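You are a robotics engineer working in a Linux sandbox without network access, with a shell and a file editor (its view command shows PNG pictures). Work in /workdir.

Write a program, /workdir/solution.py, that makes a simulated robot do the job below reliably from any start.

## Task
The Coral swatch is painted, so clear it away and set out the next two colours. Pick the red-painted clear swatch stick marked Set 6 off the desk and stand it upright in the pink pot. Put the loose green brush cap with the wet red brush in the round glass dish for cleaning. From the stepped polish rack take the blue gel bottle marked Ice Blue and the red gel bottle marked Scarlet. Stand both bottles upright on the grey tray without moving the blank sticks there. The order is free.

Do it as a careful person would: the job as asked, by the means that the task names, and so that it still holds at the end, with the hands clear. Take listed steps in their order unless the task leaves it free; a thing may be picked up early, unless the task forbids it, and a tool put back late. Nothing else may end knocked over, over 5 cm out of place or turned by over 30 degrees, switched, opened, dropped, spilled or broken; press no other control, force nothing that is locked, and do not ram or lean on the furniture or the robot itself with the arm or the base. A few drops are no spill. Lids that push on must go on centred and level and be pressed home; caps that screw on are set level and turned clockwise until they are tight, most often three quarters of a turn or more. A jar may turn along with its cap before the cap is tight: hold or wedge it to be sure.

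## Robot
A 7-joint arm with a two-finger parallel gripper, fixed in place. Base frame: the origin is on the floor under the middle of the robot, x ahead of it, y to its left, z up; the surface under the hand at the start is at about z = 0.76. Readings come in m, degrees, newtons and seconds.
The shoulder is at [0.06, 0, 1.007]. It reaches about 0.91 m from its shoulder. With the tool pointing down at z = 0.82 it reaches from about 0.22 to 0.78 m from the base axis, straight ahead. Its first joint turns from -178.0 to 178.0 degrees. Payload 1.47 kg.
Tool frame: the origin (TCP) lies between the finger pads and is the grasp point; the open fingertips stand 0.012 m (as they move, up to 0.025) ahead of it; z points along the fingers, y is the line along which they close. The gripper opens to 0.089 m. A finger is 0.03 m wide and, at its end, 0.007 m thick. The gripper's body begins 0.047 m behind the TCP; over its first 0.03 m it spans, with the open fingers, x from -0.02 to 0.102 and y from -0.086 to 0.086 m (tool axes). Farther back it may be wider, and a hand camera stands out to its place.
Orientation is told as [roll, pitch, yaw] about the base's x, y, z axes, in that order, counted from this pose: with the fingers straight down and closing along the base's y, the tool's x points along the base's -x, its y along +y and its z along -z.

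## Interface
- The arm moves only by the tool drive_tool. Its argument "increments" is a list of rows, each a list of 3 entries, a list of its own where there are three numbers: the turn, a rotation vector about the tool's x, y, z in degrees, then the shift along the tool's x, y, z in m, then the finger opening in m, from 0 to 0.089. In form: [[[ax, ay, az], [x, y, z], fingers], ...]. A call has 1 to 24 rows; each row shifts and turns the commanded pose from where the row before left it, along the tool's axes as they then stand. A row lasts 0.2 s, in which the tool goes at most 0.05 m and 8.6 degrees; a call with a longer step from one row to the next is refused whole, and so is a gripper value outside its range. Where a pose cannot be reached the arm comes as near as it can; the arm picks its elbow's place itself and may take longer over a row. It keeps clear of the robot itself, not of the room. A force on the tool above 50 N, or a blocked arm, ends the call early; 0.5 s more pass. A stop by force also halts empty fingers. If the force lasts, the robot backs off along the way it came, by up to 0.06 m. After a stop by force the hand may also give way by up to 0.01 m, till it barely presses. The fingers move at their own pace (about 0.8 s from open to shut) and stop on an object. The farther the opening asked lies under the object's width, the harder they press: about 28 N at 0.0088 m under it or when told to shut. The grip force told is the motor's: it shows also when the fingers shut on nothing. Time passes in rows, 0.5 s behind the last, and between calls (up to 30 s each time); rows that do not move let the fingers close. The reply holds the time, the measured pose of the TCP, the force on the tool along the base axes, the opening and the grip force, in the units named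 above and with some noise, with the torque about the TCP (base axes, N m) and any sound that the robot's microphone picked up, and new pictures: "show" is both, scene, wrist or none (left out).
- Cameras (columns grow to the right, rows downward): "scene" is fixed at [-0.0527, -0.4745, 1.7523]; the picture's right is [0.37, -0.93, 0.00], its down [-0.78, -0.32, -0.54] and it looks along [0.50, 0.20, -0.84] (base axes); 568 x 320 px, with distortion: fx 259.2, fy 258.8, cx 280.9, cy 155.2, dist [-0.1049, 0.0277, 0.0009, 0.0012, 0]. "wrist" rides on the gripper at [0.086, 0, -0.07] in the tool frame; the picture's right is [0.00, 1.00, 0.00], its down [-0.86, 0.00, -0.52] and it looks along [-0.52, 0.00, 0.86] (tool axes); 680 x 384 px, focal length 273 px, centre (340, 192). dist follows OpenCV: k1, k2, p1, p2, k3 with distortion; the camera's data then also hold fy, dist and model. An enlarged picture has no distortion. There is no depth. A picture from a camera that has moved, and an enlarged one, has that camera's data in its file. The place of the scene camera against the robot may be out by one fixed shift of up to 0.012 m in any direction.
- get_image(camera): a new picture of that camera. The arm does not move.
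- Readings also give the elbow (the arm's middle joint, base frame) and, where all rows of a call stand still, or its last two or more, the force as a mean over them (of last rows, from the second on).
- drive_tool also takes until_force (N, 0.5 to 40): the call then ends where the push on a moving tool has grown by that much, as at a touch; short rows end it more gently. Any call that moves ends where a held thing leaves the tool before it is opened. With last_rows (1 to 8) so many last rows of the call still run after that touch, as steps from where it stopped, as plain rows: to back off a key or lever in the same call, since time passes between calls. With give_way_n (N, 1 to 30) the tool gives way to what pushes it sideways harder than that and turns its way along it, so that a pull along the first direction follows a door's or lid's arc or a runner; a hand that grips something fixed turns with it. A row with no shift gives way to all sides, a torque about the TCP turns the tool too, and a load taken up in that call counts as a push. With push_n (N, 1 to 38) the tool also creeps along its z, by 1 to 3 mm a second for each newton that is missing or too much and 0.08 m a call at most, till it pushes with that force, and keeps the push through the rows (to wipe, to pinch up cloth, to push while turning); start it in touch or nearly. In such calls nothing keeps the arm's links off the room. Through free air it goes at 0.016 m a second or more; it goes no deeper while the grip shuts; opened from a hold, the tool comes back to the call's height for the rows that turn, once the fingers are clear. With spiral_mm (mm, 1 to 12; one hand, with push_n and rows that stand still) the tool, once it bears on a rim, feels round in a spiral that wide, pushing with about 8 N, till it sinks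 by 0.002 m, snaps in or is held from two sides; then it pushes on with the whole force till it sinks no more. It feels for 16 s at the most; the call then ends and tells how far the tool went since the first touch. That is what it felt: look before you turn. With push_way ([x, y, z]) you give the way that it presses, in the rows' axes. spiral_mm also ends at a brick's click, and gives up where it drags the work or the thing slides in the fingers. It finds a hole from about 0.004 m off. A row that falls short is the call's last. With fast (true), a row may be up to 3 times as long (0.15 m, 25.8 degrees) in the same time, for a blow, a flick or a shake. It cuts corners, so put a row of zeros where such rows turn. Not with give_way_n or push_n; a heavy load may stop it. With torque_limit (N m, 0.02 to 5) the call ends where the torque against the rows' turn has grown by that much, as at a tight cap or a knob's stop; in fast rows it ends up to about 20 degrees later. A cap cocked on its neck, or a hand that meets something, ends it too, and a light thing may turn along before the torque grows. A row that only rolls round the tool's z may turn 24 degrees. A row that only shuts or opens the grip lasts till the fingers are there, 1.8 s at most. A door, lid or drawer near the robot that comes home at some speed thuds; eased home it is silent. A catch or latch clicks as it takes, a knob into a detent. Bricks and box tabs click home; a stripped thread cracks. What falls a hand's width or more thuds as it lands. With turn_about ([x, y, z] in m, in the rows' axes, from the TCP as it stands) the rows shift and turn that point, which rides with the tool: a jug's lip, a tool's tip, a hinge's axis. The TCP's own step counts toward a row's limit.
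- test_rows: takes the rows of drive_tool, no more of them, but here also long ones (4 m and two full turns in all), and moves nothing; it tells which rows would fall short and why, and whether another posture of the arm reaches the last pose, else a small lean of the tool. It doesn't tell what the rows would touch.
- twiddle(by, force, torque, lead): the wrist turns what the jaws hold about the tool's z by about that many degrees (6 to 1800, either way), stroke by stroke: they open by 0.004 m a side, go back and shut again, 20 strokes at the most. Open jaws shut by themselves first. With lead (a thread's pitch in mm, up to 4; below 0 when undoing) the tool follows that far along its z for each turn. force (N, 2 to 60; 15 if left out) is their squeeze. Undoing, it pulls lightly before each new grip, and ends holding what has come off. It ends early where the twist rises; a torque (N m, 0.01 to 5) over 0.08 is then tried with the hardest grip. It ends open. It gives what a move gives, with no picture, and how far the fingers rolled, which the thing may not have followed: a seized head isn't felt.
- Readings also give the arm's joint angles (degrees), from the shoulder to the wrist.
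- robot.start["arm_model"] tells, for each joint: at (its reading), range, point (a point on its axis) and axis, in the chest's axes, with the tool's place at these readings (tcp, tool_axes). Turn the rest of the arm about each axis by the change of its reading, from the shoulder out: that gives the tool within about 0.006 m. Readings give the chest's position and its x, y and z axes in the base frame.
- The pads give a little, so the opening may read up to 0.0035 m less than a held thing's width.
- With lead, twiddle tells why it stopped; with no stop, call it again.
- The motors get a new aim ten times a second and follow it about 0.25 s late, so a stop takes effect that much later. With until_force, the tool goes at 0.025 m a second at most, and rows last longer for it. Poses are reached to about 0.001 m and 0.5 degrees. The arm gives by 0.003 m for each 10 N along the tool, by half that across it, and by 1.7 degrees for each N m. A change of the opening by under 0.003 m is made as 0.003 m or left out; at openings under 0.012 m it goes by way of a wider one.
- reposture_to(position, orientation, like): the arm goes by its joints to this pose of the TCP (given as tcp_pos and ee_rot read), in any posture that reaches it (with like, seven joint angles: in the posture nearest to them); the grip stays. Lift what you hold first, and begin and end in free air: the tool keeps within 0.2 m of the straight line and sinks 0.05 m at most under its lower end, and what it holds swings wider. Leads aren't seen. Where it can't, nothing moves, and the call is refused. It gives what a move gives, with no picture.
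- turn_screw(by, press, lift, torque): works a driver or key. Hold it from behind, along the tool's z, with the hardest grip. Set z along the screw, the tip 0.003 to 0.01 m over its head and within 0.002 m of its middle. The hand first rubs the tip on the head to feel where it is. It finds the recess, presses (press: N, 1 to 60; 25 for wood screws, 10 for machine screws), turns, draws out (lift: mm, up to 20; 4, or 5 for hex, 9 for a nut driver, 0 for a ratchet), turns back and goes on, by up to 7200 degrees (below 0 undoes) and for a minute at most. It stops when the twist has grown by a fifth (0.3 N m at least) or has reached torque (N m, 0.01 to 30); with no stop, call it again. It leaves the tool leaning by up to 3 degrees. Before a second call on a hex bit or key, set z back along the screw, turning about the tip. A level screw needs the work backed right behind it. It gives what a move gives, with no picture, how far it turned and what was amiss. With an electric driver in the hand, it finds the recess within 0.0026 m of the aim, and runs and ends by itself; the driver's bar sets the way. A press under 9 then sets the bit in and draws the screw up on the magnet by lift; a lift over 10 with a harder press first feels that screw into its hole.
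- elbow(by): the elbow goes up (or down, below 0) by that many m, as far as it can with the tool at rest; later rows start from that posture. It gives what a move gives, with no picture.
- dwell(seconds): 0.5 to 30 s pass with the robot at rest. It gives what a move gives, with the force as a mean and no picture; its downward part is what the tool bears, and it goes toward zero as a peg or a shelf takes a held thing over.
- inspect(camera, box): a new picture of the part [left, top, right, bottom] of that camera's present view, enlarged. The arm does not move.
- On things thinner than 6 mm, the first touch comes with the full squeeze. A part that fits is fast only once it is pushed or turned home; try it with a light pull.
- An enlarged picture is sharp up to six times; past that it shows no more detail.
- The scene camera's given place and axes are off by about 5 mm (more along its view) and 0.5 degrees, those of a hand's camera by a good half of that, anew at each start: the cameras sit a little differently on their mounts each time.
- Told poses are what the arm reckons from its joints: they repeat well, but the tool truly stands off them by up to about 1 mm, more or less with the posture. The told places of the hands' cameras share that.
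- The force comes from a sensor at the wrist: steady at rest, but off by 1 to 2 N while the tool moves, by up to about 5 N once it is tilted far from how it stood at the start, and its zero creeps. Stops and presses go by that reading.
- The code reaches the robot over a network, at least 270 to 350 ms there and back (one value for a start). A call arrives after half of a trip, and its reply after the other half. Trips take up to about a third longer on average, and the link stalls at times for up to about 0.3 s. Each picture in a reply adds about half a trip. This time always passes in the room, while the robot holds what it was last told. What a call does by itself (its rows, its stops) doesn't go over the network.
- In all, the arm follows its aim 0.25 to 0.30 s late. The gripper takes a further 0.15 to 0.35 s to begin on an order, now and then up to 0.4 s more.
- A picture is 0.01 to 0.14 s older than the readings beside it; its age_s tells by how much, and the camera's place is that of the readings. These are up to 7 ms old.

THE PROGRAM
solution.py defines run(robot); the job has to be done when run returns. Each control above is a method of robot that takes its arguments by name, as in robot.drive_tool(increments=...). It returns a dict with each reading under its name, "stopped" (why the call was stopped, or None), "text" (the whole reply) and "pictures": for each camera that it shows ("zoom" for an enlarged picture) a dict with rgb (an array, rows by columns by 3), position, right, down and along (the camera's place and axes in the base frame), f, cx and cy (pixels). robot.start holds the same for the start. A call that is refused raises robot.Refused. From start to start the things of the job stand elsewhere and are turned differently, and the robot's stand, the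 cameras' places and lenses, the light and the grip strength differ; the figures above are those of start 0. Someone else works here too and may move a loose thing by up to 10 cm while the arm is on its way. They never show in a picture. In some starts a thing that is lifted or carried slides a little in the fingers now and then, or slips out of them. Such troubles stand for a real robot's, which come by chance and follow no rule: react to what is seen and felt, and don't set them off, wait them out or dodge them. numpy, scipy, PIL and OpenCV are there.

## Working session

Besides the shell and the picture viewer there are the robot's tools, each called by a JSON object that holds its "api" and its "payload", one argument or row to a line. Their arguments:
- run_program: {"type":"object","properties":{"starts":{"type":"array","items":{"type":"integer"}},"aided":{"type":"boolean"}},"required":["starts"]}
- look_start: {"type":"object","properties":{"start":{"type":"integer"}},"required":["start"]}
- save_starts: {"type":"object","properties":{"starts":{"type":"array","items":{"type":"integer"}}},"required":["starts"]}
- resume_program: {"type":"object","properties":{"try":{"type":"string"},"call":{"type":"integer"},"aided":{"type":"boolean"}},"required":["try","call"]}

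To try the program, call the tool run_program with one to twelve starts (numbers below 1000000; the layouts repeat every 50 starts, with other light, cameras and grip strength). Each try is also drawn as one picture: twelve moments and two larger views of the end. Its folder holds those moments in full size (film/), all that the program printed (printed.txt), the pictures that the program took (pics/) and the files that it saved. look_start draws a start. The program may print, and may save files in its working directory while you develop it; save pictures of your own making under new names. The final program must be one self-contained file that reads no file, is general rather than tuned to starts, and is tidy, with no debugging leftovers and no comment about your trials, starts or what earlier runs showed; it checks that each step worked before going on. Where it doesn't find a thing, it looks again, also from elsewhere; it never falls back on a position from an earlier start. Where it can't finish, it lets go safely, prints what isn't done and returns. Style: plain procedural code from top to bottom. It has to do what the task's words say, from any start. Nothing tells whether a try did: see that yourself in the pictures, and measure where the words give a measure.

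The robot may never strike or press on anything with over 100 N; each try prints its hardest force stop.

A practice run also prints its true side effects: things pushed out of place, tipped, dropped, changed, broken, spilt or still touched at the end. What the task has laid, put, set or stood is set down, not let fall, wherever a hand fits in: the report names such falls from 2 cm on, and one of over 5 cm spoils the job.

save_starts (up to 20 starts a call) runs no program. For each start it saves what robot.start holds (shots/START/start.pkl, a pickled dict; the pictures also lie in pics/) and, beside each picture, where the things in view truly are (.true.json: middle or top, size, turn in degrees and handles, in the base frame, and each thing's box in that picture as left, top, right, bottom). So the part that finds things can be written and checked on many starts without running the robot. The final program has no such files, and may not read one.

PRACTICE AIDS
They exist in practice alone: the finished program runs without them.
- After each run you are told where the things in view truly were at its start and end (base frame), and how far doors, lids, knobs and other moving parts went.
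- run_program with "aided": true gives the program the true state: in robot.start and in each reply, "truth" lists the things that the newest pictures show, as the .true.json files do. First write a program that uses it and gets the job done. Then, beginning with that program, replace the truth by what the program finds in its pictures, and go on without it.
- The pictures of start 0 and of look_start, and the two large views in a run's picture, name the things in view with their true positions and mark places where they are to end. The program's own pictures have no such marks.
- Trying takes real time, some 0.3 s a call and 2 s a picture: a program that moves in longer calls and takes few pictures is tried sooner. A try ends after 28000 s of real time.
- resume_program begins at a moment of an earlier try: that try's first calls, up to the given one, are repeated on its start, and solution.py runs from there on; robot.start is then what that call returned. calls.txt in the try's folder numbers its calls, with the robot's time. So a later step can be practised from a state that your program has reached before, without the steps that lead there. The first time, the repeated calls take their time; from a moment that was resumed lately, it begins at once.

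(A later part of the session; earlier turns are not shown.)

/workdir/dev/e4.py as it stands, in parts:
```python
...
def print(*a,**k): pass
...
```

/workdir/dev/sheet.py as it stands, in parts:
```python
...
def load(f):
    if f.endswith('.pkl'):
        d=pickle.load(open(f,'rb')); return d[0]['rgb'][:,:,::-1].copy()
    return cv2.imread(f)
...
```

View /workdir/dev/a.png

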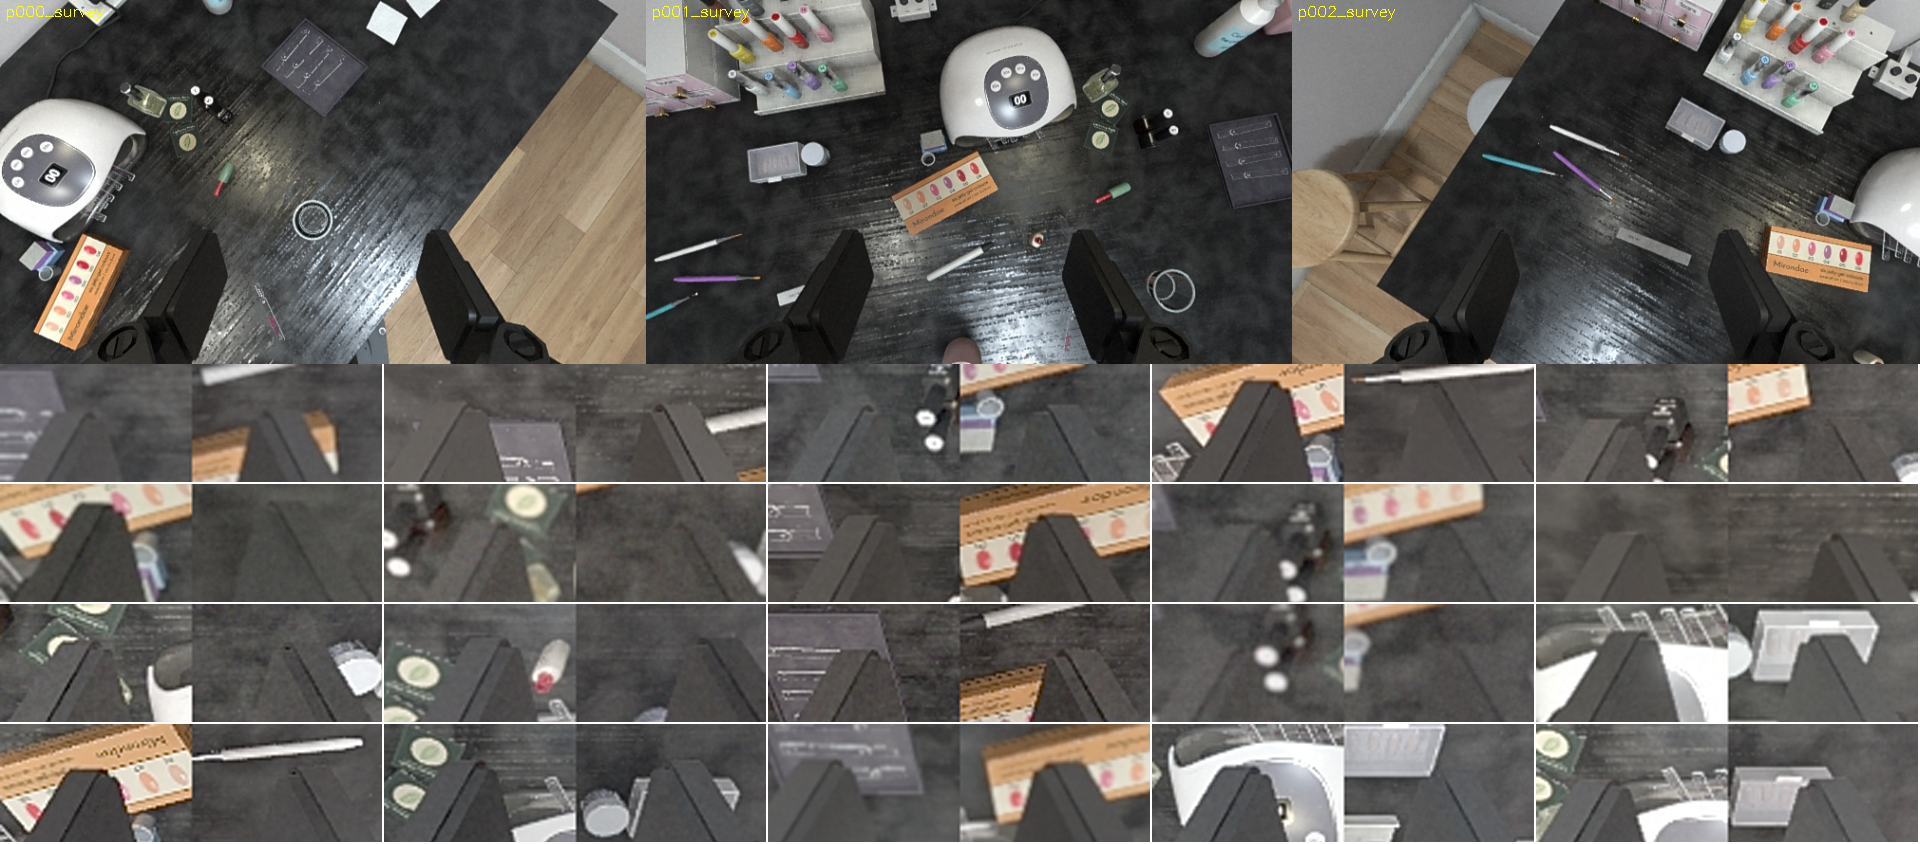

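```bash
cd /workdir && ls && cat dev/motion.py && cat dev/devlog.py
```

```text
dev
pics
runs
shots
solution.py
start0
import cv2
import numpy as np
from scipy.spatial.transform import Rotation

UP = np.array([0.0, 0.0, 1.0])
DOWN = np.diag([-1.0, 1.0, -1.0])
DESK = 0.76
OPEN = 0.089
CAMERA = np.array([0.086, 0.0, -0.07])
CORNER = np.array([-0.0155, 0.0, 0.0255])
arm = {}
now = {}

class Stopped(Exception): pass

def turn(v): return cv2.Rodrigues(np.asarray(v, float))[0]
def turn_vector(R): return Rotation.from_matrix(R).as_rotvec()
def way(deg): return np.array([np.cos(np.radians(deg)), np.sin(np.radians(deg)), 0.0])
def bearing(v): return float(np.degrees(np.arctan2(v[1], v[0])))
def outward(p): return bearing(p - arm['points'][0])
def at_height(p, z): return np.array([p[0], p[1], z])
def attitude(heading, lean):
    return turn(UP*np.radians(heading)) @ turn([0, -np.radians(lean), 0]) @ np.diag([1.0, -1.0, -1.0])
def begin(robot):
    m = robot.start['arm_model']; chest = np.array(robot.start['chest position'])
    arm.update(at=np.array(m['at']), limits=np.array(m['range']), points=np.array(m['point'])+chest,
               axes=np.array(m['axis'])/np.linalg.norm(m['axis'], axis=1)[:, None], tcp=np.array(m['tcp'])+chest, tool=np.array(m['tool_axes']).T)
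    now.update(robot=robot, opening=OPEN)
    read(robot.start); now.update(p=now['tcp'], R=now['tool'])
def read(r):
    now.update(tcp=np.array(r['tcp_pos']), tool=Rotation.from_euler('xyz', r['ee_rot'], degrees=True).as_matrix()@DOWN,
               q=np.array(r['joint angles']), width=r['width'], force=np.array(r['contact_force']), stopped=r['stopped'], reply=r)
    return r
def forward(q):
    R, t, points, axes = np.eye(3), np.zeros(3), [], []
    for p, a, angle in zip(arm['points'], arm['axes'], np.radians(q-arm['at'])):
        points.append(R@p+t); axes.append(R@a)
        Q = turn(a*angle)
        t = t+R@(p-Q@p); R = R@Q
    return R@arm['tcp']+t, R@arm['tool'], np.array(points), np.array(axes)
def inverse(p, R, q):
    q = np.array(q, float)
    for _ in range(40):
        tcp, tool, points, axes = forward(q)
        miss = np.r_[p-tcp, 0.3*turn_vector(R@tool.T)]
        if np.linalg.norm(miss) < 5e-4: return q
        J = np.vstack([np.cross(axes, tcp-points).T, 0.3*axes.T])
        step = J.T@np.linalg.solve(J@J.T+1e-4*np.eye(6), miss)
        q = np.clip(q+np.degrees(step*min(1, 0.4/np.abs(step).max())), arm['limits'][:,0]+2, arm['limits'][:,1]-2)
    return None
def segdist(P,a,b):
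    t=np.clip((P-a)@(b-a)/((b-a)@(b-a)),0,1); return np.linalg.norm(P-a-t[:,None]*(b-a),axis=1).min()
def strain(q):
    tcp,tool,pts,ax=forward(q)
    P=np.array([pts[5],tcp-tool[:,2]*0.26,tcp-tool[:,2]*0.18,tcp-tool[:,2]*0.1,tcp+tool@[0.06,0,-0.07],tcp])
    g=min(segdist(P,pts[0]-UP*0.27,pts[0]),segdist(P,pts[0],pts[2]))
    margin=np.minimum(q-arm['limits'][:,0],arm['limits'][:,1]-q).min()
    if g<0.15 or margin<6 or pts[3][2]<DESK+0.2: return np.inf
    return abs(q[2])*0.3+max(0,25-margin)*3+abs(q[4])*0.1+max(0,0.22-g)*1000+max(0,DESK+0.2-pts[5][2])*600+max(0,25-abs(q[5]))*abs(np.sin(np.radians(q[4])))
def posture(poses):
    """postures for the last pose that also reach the others"""
    p,R=poses[-1]; j1=outward(p); out=[]
    for sw in (0,-40,40):
        for j5,j6 in ((0,60),(80,50),(-80,50),(0,-30),(150,40),(-150,40)):
            for j7 in (-120,0,120):
                q=inverse(p,R,[j1+sw,25,-sw,110,j5,j6,j7])
                if q is not None and np.isfinite(strain(q)): out.append((strain(q),q))
    out.sort(key=lambda t:t[0]); best=(np.inf,None)
    for c,q in out[:8]:
        for p,R in poses[-2::-1]:
            q=inverse(p,R,q)
            if q is None: c=np.inf; break
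            c=max(c,strain(q))
        if c<best[0]: best=(c,q)
    return best
def drive(rows, **kw):
    r=read(now['robot'].drive_tool(increments=rows, **kw))
    if r['stopped']: now.update(p=now['tcp'], R=now['tool'])
    return r
def glide(p, R=None, opening=None, step=0.04, spin=7.0, **kw):
    p0,R0=now['p'],now['R']; R=R0 if R is None else R
    if opening is not None: now['opening']=opening
    rv=turn_vector(R0.T@R)
    n=int(max(1,np.ceil(np.linalg.norm(p-p0)/step),np.ceil(np.degrees(np.linalg.norm(rv))/spin)))
    rows=[[np.degrees(rv/n).tolist(),((R0@turn(rv*i/n)).T@(p-p0)/n).tolist(),now['opening']] for i in range(n)]
    for i in range(0,n,24):
        drive(rows[i:i+24],**kw)
        if now['stopped']: break
    else: now.update(p=p,R=R)
    log('glide',p,'err',((p-now['tcp'])*1000).round(1),round(np.degrees(np.linalg.norm(turn_vector(R@now['tool'].T))),1),'q',now['q'].round(),'F',now['force'],'w',now['width'],now['reply']['finger_force'],'t',now['reply']['clock'],(now['stopped'] or '')[:70])
    return not now['stopped']
def pause(opening=None, rows=2):
    if opening is not None: now['opening']=opening
    drive([[[0,0,0],[0,0,0],now['opening']]]*rows)
    log('pause',now['tcp'],'F',now['force'],'w',now['width'],now['reply']['finger_force'],(now['stopped'] or '')[:70])
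def swing(p,R,q=None):
    if q is None: q=posture([(p,R)])[1]
    e=Rotation.from_matrix(R@DOWN).as_euler('xyz',degrees=True)
    read(now['robot'].reposture_to(position=p.tolist(),orientation=e.tolist(),like=q.tolist()))
    s=now['stopped']
    log('swing',p,q.round(),'->',now['q'].round(),'t',now['reply']['clock'],now['width'],s)
    pause(rows=1); now.update(p=now['tcp'],R=now['tool'])
    return not s
def press(dist, force=2.0, d=-UP, step=0.002):
    return not glide(now['p']+d*dist, step=step, until_force=force)
def project(pic, P):
    d = np.atleast_2d(P) - pic['position']
    z = d @ pic['along']
    return np.c_[pic['cx']+pic['f']*(d @ pic['right'])/z, pic['cy']+pic['f']*(d @ pic['down'])/z]
import pickle, json
np.set_printoptions(precision=4, suppress=True, linewidth=200)
LOGF=open('log.txt','w'); PICS=[]
def log(*a): print(*a,file=LOGF,flush=True)
def keep(tag,r,pic):
    n=len(PICS); PICS.append(tag)
    name='p%03d_%s'%(n,tag); cv2.imwrite(name+'.png',pic['rgb'][:,:,::-1])
    pickle.dump(dict(pic={k:v for k,v in pic.items() if k!='rgb'},truth=r.get('truth'),tcp=now['tcp'],tool=now['tool'],width=now['width']),open(name+'.pkl','wb'))
    log('PIC',name)
```

```bash
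cd /workdir && cat dev/a1.py && cat dev/sheet.py
```

```text
def shot(tag):
    r=now['robot'].get_image(camera='wrist'); now['pic']=r['pictures']['wrist']; now['truth']=r['truth']; keep(tag,r,now['pic']); return now['pic']
def zoom(tag,P,k):
    pic=now['pic']; u,v=project(pic,P)[0]; w,h=680/k,384/k
    l=np.clip(u-w/2,0,680-w); t=np.clip(v-h/2,0,384-h)
    r=now['robot'].inspect(camera='wrist',box=[int(l),int(t),int(l+w),int(t+h)]); keep(tag,r,r['pictures']['zoom'])
def true(name,near,src=None):
    l=[t for t in (src or now['truth']) if t['name']==name]
    if not l: return None
    t=min(l,key=lambda t:np.linalg.norm(np.array(t.get('centre',t.get('top')))-near))
    t=dict(t); t['c']=np.array(t.get('centre',t.get('top'))); log('TRUE',name,t['c'],t.get('yaw'),t.get('tilt'),t.get('foot_top_z')); return t
SAFE=DESK+0.22
def rise():
    if now['p'][2]<SAFE-0.005: glide(at_height(now['p'],SAFE))
def over(P,h=0.24):
    R=attitude(outward(P),31 if np.linalg.norm((P-arm['points'][0])[:2])>0.36 else 15)
    p=at_height(P,DESK)-R@(CAMERA+np.array([-0.517,0,0.856])*h)
    rise(); swing(at_height(p,max(p[2],SAFE)),R); glide(p,R)
def moved(name,a,b):
    if b is None or np.linalg.norm(a['c']-b['c'])>0.006:
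        print('MOVED',name,a['c'],b and b['c'],'yaw',a.get('yaw'),b and b.get('yaw'),'t',now['reply']['clock'],'tcp',now['tcp']); return True
def dropped(name,c):
    pause(rows=3); shot('drop'); t=true(name,c); print('DROP',name,'tcp',now['tcp'],'t',now['reply']['clock'],'->',t and (t['c'],t['tilt']))
def do_stick(W):
    for attempt in range(4):
        glide(now['p'],opening=OPEN)
        over(W['pot']['c'],0.3); shot('pot'); t=true('brush pot',W['pot']['c']); moved('pot',W['pot'],t); W['pot']=t; pot=t['c']
        over(W['stick']['c']); shot('stick'); t=true('swatch stick',W['stick']['c']); moved('stick',W['stick'],t); W['stick']=t; zoom('stickz',t['c'],2.5)
        along=0.016 if int(now['robot'].start['tcp_pos'][0]*1e4)%2 else 0.036
        g=at_height(t['c'],DESK)+way(t['yaw'])*along
        v=pot-g; back=v@way(t['yaw']); side=abs(v@way(t['yaw']+90))
        best=None
        for lean in ((30,) if 0<back<0.19 and side<0.11 else (45,38,30)):
            R=attitude(t['yaw']+180,lean); p=g-R@CORNER
            c,q=posture([(at_height(p,SAFE),R),(p+UP*0.1,R),(p,R)]); c+=(45-lean)*2
            if best is None or c<best[0]: best=(c,q,lean,R,p)
        c,q,lean,R,p=best; print('stick lean',lean,'along',along,'cost',round(c))
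        rise(); swing(at_height(p,SAFE),R,q); glide(p+UP*0.03,R,0.024); pause(); shot('stickhover'); zoom('stickhoverz',t['c'],2.5)
        t2=true('swatch stick',t['c'])
        if moved('stick',t,t2): W['stick']=t2 or t; continue
        glide(p+UP*0.005); press(0.012); glide(now['p']-UP*0.002); pause(0.005,1); pause()
        glide(now['p']+UP*0.015,step=0.003)
        if now['width']<0.008: dropped('swatch stick',t['c']); continue
        ok=glide(at_height(p,SAFE),step=0.03)
        k=outward(pot); phi=10; R2=attitude(k,lean-90+phi)
        foot_tool=CORNER+R.T@way(t['yaw']+180)*(0.05+along)
        foot=at_height(pot,DESK+0.007)-way(k)*0.009
        p2=foot-R2@foot_tool
        c,q=posture([(at_height(p2,SAFE),R2),(p2,R2)])
        ok=ok and swing(at_height(p2,SAFE),R2,q) and glide(p2+UP*0.085,R2,step=0.02)
        if not ok or now['width']<0.008: dropped('swatch stick',now['tcp']); W['stick']=true('swatch stick',now['tcp']) or t; continue
        shot('pothover'); zoom('pothoverz',foot+UP*0.08,2.5); s=true('swatch stick',now['tcp']); t2=true('brush pot',pot)
        if moved('pot',W['pot'],t2):
            W['pot']=t2; pot=t2['c']; foot=at_height(pot,DESK+0.007)-way(k)*0.009; p2=foot-R2@foot_tool; glide(p2+UP*0.085)
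        glide(p2+UP*0.03,step=0.01); hit=press(0.036,1.0)
        print('stick in pot: over plan mm',round((now['tcp'][2]-p2[2])*1000,1),now['width'],(now['stopped'] or '')[:50])
        shot('potin'); true('swatch stick',pot)
        pause(0.017,1); pause(); glide(now['p']-R2[:,2]*0.06,step=0.01); rise()
        shot('potdone'); s=true('swatch stick',pot); print('stick end',s and (s['c']-pot,s['tilt'],s['foot_top_z']))
        return
def do_cap(W):
    for attempt in range(4):
        glide(now['p'],opening=OPEN)
        over(W['dish']['c']); shot('dish'); t=true('glass dish',W['dish']['c']); moved('dish',W['dish'],t); W['dish']=t; dish=t['c']; zoom('dishz',dish,2.5)
        over(W['cap']['c']); shot('cap'); t=true('brush cap',W['cap']['c']); moved('cap',W['cap'],t); W['cap']=t; zoom('capz',t['c'],2.5)
        b=t['yaw']+90
        g=at_height(t['c'],DESK+0.0075)-way(b)*0.014
        R=attitude(b+180,0); p=at_height(g,DESK+0.0255+0.002)
        c,q=posture([(at_height(p,SAFE),R),(p,R)])
        rise(); swing(at_height(p,SAFE),R,q); glide(p+UP*0.04,R,0.03); pause(); shot('caphover'); zoom('caphoverz',t['c'],2.5)
        t2=true('brush cap',t['c'])
        if moved('cap',t,t2): W['cap']=t2 or t; continue
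        glide(p,step=0.01); pause(0.005,1); pause()
        ok=now['width']>0.011 and glide(at_height(p,DESK+0.13),step=0.02)
        k=outward(dish); R2=attitude(k,38)
        tip_tool=R.T@(g+way(b)*0.044-p)
        tip=at_height(dish,DESK+0.009)-way(k)*0.017
        p2=tip-R2@tip_tool
        ok=ok and glide(p2+UP*0.1,R2) and glide(p2+UP*0.04,step=0.02)
        if not ok or now['width']<0.011: dropped('brush cap',now['tcp']); W['cap']=true('brush cap',now['tcp']) or t; continue
        shot('dishhover'); zoom('dishhoverz',dish,2); true('brush cap',now['tcp']); t2=true('glass dish',dish)
        if moved('dish',W['dish'],t2):
            W['dish']=t2; dish=t2['c']; tip=at_height(dish,DESK+0.009)-way(k)*0.017; p2=tip-R2@tip_tool; glide(p2+UP*0.04)
        glide(p2+UP*0.012,step=0.01); press(0.02,1.0)
        print('cap in dish: over plan mm',round((now['tcp'][2]-p2[2])*1000,1),now['width'],(now['stopped'] or '')[:50])
        shot('dishin'); true('brush cap',dish)
        pause(0.022,1); pause(); glide(now['p']-R2[:,2]*0.05,step=0.01); rise()
        shot('dishdone'); zoom('dishdonez',dish,3); s=true('brush cap',dish); print('cap end',s and (s['c']-dish,s['tilt'],s['foot_top_z']))
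        return
def polar(b,r,z): return at_height(arm['points'][0]+way(b)*r,z)
def do_bottle(W,name,side):
    for attempt in range(3):
        glide(now['p'],opening=OPEN)
        over(W['tray']['c'],0.28); shot('tray'); t=true('swatch tray',W['tray']['c']); moved('tray',W['tray'],t); W['tray']=t; tray=t['c']; zoom('trayz',tray,1.8)
        t=W[name]; k=outward(t['c']); R=attitude(k,55)
        top=t['c']+UP*0.044; p=top-UP*0.010-R@np.array([0,0,0.012])
        rise(); swing(at_height(p-way(k)*0.12,SAFE),R); shot(name+'far'); zoom(name+'farz',top,2.5)
        glide(p-R[:,2]*0.035+UP*0.02,R,0.032); pause(); shot(name+'hover'); zoom(name+'hoverz',top,3)
        t2=true('gel polish bottle',t['c'])
        if moved(name,t,t2): W[name]=t2 or t; continue
        glide(p,step=0.01); shot(name+'at'); t2=true('gel polish bottle',t['c'])
        if moved(name,t,t2): W[name]=t2 or t; glide(p-R[:,2]*0.035+UP*0.02); continue
        pause(0.0,1); pause()
        drop=p[2]-(t['c'][2]-0.02)
        ok=now['width']>0.011 and glide(p+UP*0.05,step=0.01)
        if ok: shot(name+'held'); zoom(name+'heldz',top+UP*0.04,3); true('gel polish bottle',now['tcp'])
        spot=at_height(tray,DESK+0.003)+np.array([-0.046,side*0.027,0]); k2=outward(spot); R2=attitude(k2,55)
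        off=R.T@(t['c']-UP*0.02-p); p2=spot-R2@off
        z=DESK+0.07+drop
        ok=ok and glide(polar(k,0.72,now['p'][2])) and glide(polar(k,0.56,z))
        for b in np.linspace(k,k2,4)[1:]: ok=ok and glide(polar(b,0.56,z),attitude(b,55))
        ok=ok and glide(at_height(p2,z)) and glide(p2+UP*0.02,step=0.02)
        if not ok or now['width']<0.011: dropped('gel polish bottle',now['tcp']); return
        shot(name+'trayhover'); zoom(name+'trayhoverz',spot,2.5); true('gel polish bottle',now['tcp']); t2=true('swatch tray',tray); moved('tray',W['tray'],t2)
        press(0.03,1.5)
        print(name,'on tray: over plan mm',round((now['tcp'][2]-p2[2])*1000,1),now['width'],(now['stopped'] or '')[:50])
        pause(0.028,1); pause(); glide(now['p']-R2[:,2]*0.03+UP*0.03,step=0.01); rise()
        shot(name+'done'); s=true('gel polish bottle',spot); print(name,'end',s and (s['c']-spot,s['tilt']))
        return
def run(robot):
    begin(robot); seen=list(robot.start['truth'])
    for b in (-50,-10,30) if now['tcp'][1]<0 else (30,-10,-50):
        swing(polar(b,0.5,1.1),attitude(b,38)); shot('survey'); seen+=now['truth']
    W=dict(stick=true('swatch stick',np.array([0.3,-0.25,0.76]),seen),pot=true('brush pot',UP,seen),dish=true('glass dish',UP,seen),cap=true('brush cap',np.array([0.56,-0.35,0.76]),seen),tray=true('swatch tray',UP,seen))
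    dy=W['tray']['c'][1]+0.595
    W['blue']=true('gel polish bottle',np.array([0.84,0.179+dy,0.785]),seen); W['red']=true('gel polish bottle',np.array([0.908,0.138+dy,0.817]),seen)
    do_stick(W); do_cap(W); do_bottle(W,'blue',-1); do_bottle(W,'red',1)
import sys,pickle,cv2,numpy as np,os
def load(f):
    if f.endswith('.pkl'):
        d=pickle.load(open(f,'rb')); return d[0]['rgb'][:,:,::-1].copy()
    return cv2.imread(f)
out=sys.argv[1]; n=int(sys.argv[2]); sc=float(sys.argv[3])
ims=[]
for f in sys.argv[4:]:
    im=load(f); im=cv2.resize(im,(int(680*sc),int(384*sc)),interpolation=cv2.INTER_CUBIC if sc>1 else cv2.INTER_AREA)
    cv2.putText(im,os.path.basename(f)[:-4],(5,16),0,0.5,(0,255,255),1); ims.append(im)
while len(ims)%n: ims.append(ims[0]*0)
cv2.imwrite(out,np.vstack([np.hstack(ims[i:i+n]) for i in range(0,len(ims),n)]))
```

```bash
cd /workdir && ls runs runs/009_start2 && ls shots/1 shots/1/pics && cat shots/1/pics/*scene.true.json | head -c 2500
```

```text
runs:
002_start1
003_start0
004_start0
005_start0
006_start10
007_start10
008_start10
008_start16
008_start3
008_start8
009_start10
009_start2

runs/009_start2:
calls.txt
film
film.png
log.txt
p000_survey.pkl
p000_survey.png
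p001_survey.pkl
p001_survey.png
p002_survey.pkl
p002_survey.png
p003_pot.pkl
p003_pot.png
p004_stick.pkl
p004_stick.png
p005_stickz.pkl
p005_stickz.png
p006_stickhover.pkl
p006_stickhover.png
p007_stickhoverz.pkl
p007_stickhoverz.png
p008_drop.pkl
p008_drop.png
p009_pot.pkl
p009_pot.png
p010_stick.pkl
p010_stick.png
p011_stickz.pkl
p011_stickz.png
p012_stickhover.pkl
p012_stickhover.png
p013_stickhoverz.pkl
p013_stickhoverz.png
p014_drop.pkl
p014_drop.png
p015_pot.pkl
p015_pot.png
p016_stick.pkl
p016_stick.png
p017_stickz.pkl
p017_stickz.png
p018_stickhover.pkl
p018_stickhover.png
p019_stickhoverz.pkl
p019_stickhoverz.png
p020_drop.pkl
p020_drop.png
p021_pot.pkl
p021_pot.png
p022_stick.pkl
p022_stick.png
p023_stickz.pkl
p023_stickz.png
p024_stickhover.pkl
p024_stickhover.png
p025_stickhoverz.pkl
p025_stickhoverz.png
p026_drop.pkl
p026_drop.png
p027_dish.pkl
p027_dish.png
p028_dishz.pkl
p028_dishz.png
p029_cap.pkl
p029_cap.png
p030_capz.pkl
p030_capz.png
p031_caphover.pkl
p031_caphover.png
p032_caphoverz.pkl
p032_caphoverz.png
p033_dishhover.pkl
p033_dishhover.png
p034_dishhoverz.pkl
p034_dishhoverz.png
p035_dishin.pkl
p035_dishin.png
p036_dishdone.pkl
p036_dishdone.png
p037_dishdonez.pkl
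p037_dishdonez.png
p038_tray.pkl
p038_tray.png
p039_trayz.pkl
p039_trayz.png
p040_bluefar.pkl
p040_bluefar.png
p041_bluefarz.pkl
p041_bluefarz.png
p042_bluehover.pkl
p042_bluehover.png
p043_bluehoverz.pkl
p043_bluehoverz.png
p044_blueat.pkl
p044_blueat.png
p045_blueheld.pkl
p045_blueheld.png
p046_blueheldz.pkl
p046_blueheldz.png
p047_bluetrayhover.pkl
p047_bluetrayhover.png
p048_bluetrayhoverz.pkl
p048_bluetrayhoverz.png
p049_bluedone.pkl
p049_bluedone.png
p050_tray.pkl
p050_tray.png
p051_trayz.pkl
p051_trayz.png
p052_redfar.pkl
p052_redfar.png
p053_redfarz.pkl
p053_redfarz.png
p054_redhover.pkl
p054_redhover.png
p055_redhoverz.pkl
p055_redhoverz.png
p056_redat.pkl
p056_redat.png
p057_redheld.pkl
p057_redheld.png
p058_redheldz.pkl
p058_redheldz.png
p059_redtrayhover.pkl
p059_redtrayhover.png
p060_redtrayhoverz.pkl
p060_redtrayhoverz.png
p061_reddone.pkl
p061_reddone.png
pics
printed.txt
solution.py
shots/1:
pics
start.pkl

shots/1/pics:
000_scene.json
000_scene.png
000_scene.true.json
000_wrist.json
000_wrist.png
000_wrist.true.json
{"time_s": 0.0, "things": [{"name": "swatch stick", "centre": [0.25, -0.305, 0.762], "size": [0.1, 0.01, 0.003], "yaw": -113.0, "tilt": 0, "foot_top_z": [0.76, 0.763]}, {"name": "brush pot", "centre": [0.312, 0.091, 0.798], "size": [0.066, 0.063, 0.075], "yaw": -99.0, "tilt": 0, "foot_top_z": [0.76, 0.835], "box": [266, 101, 280, 120]}, {"name": "swatch tray", "top": [0.58, -0.595, 0.763], "size": [0.116, 0.14], "yaw": -90.0}, {"name": "brush cap", "centre": [0.566, -0.336, 0.768], "size": [0.015, 0.015, 0.06], "yaw": 16.0, "tilt": 90, "foot_top_z": [0.76, 0.775], "box": [285, 187, 291, 201]}, {"name": "glass dish", "centre": [0.338, -0.572, 0.775], "size": [0.064, 0.061, 0.031], "yaw": -35.0, "tilt": 0, "foot_top_z": [0.76, 0.791], "box": [195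, 211, 213, 229]}]}
```

View /workdir/start0/pics/000_scene.png

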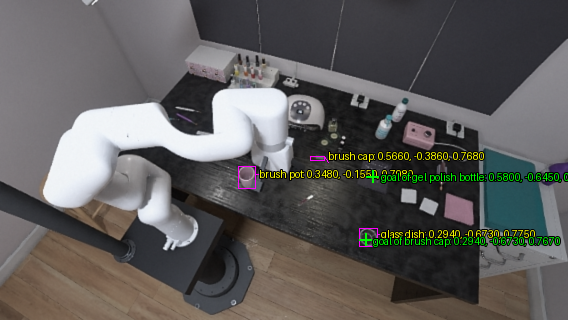

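```bash
cd /workdir/runs/009_start2 && python ../../dev/sheet.py /tmp/m.png 3 0.9 p000_survey.png p001_survey.png p002_survey.png p003_pot.png p004_stick.png p005_stickz.png p006_stickhover.png p007_stickhoverz.png p027_dish.png p029_cap.png p031_caphover.png p033_dishhover.png
```

```text
(no output)
```

View /tmp/m.png

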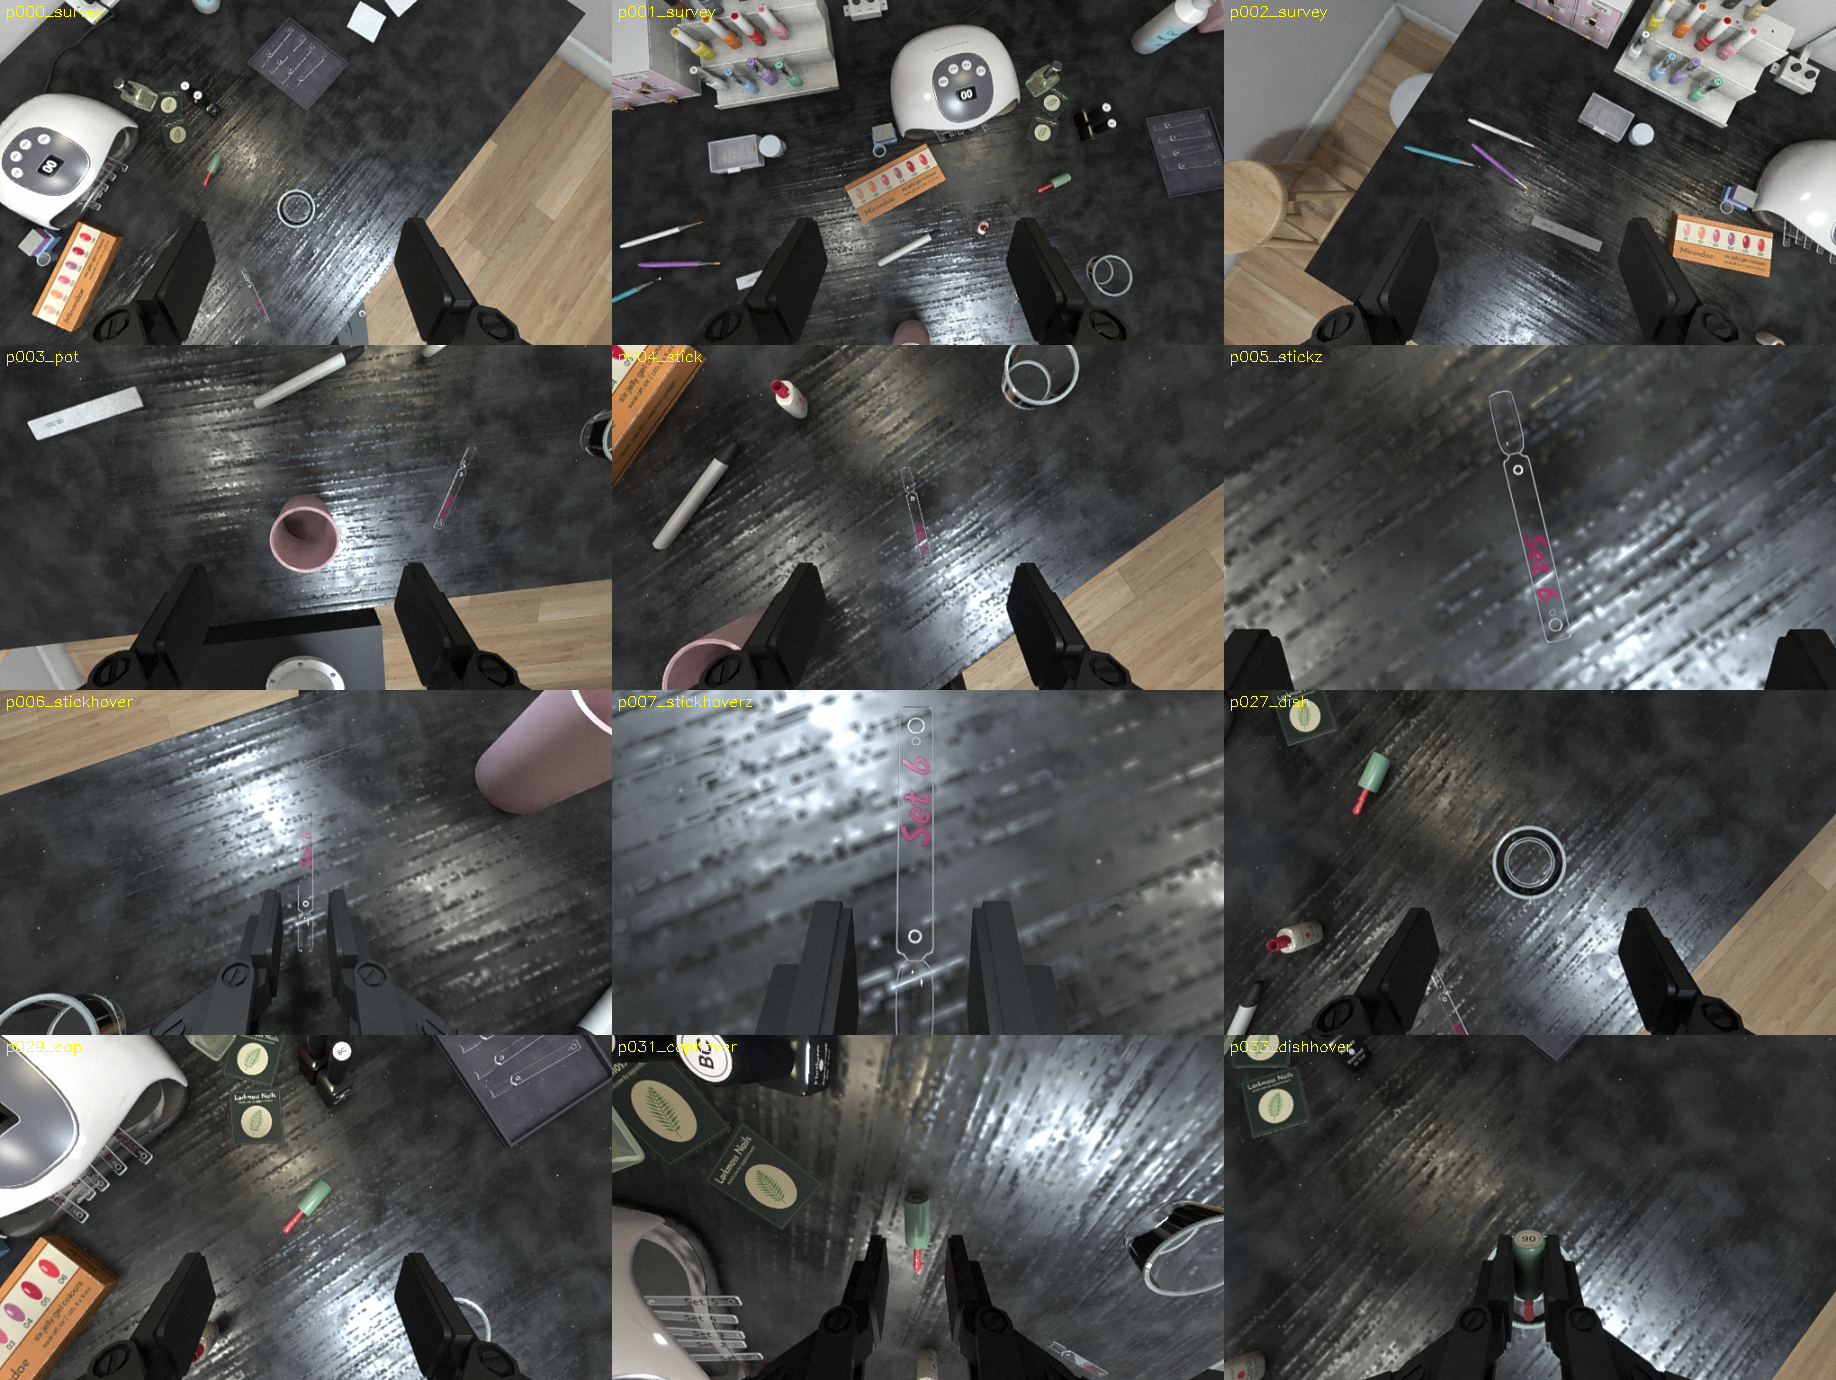

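```bash
cd /workdir/runs/009_start2 && python ../../dev/sheet.py /tmp/m.png 3 0.9 p038_tray.png p039_trayz.png p040_bluefar.png p041_bluefarz.png p042_bluehover.png p043_bluehoverz.png p045_blueheld.png p047_bluetrayhover.png p049_bluedone.png p053_redfarz.png p059_redtrayhover.png p061_reddone.png; python - <<'E'
import pickle
d=pickle.load(open('/workdir/shots/1/start.pkl','rb'))
print(d.keys()); print(d['text'][:3000])
E
```

```text
dict_keys(['stopped', 'text', 'clock', 'tcp_pos', 'ee_rot', 'contact_force', 'torque', 'width', 'finger_force', 'joint angles', 'elbow', 'chest position', 'chest axes', 'pictures', 'arm_model'])
clock: 0.0
tcp_pos: [0.2033, -0.3562, 1.1084]
ee_rot: [0.1, 0.0, 0.0]
contact_force: [0.0, 0.0, 0.0]
torque: [0.0, 0.0, 0.0]
width: 0.0887
finger_force: 0.1
joint angles: [-67.9, -17.7, -0.2, 111.7, 0.0, 86.0, 111.9]
elbow: [0.045, 0.036, 1.302]
chest position: [0.0001, -0.0, 1.0069]
chest axes: [[1.0, -0.0002, 0.0], [0.0002, 1.0, 0.0], [0.0, 0.0, 1.0]]
```

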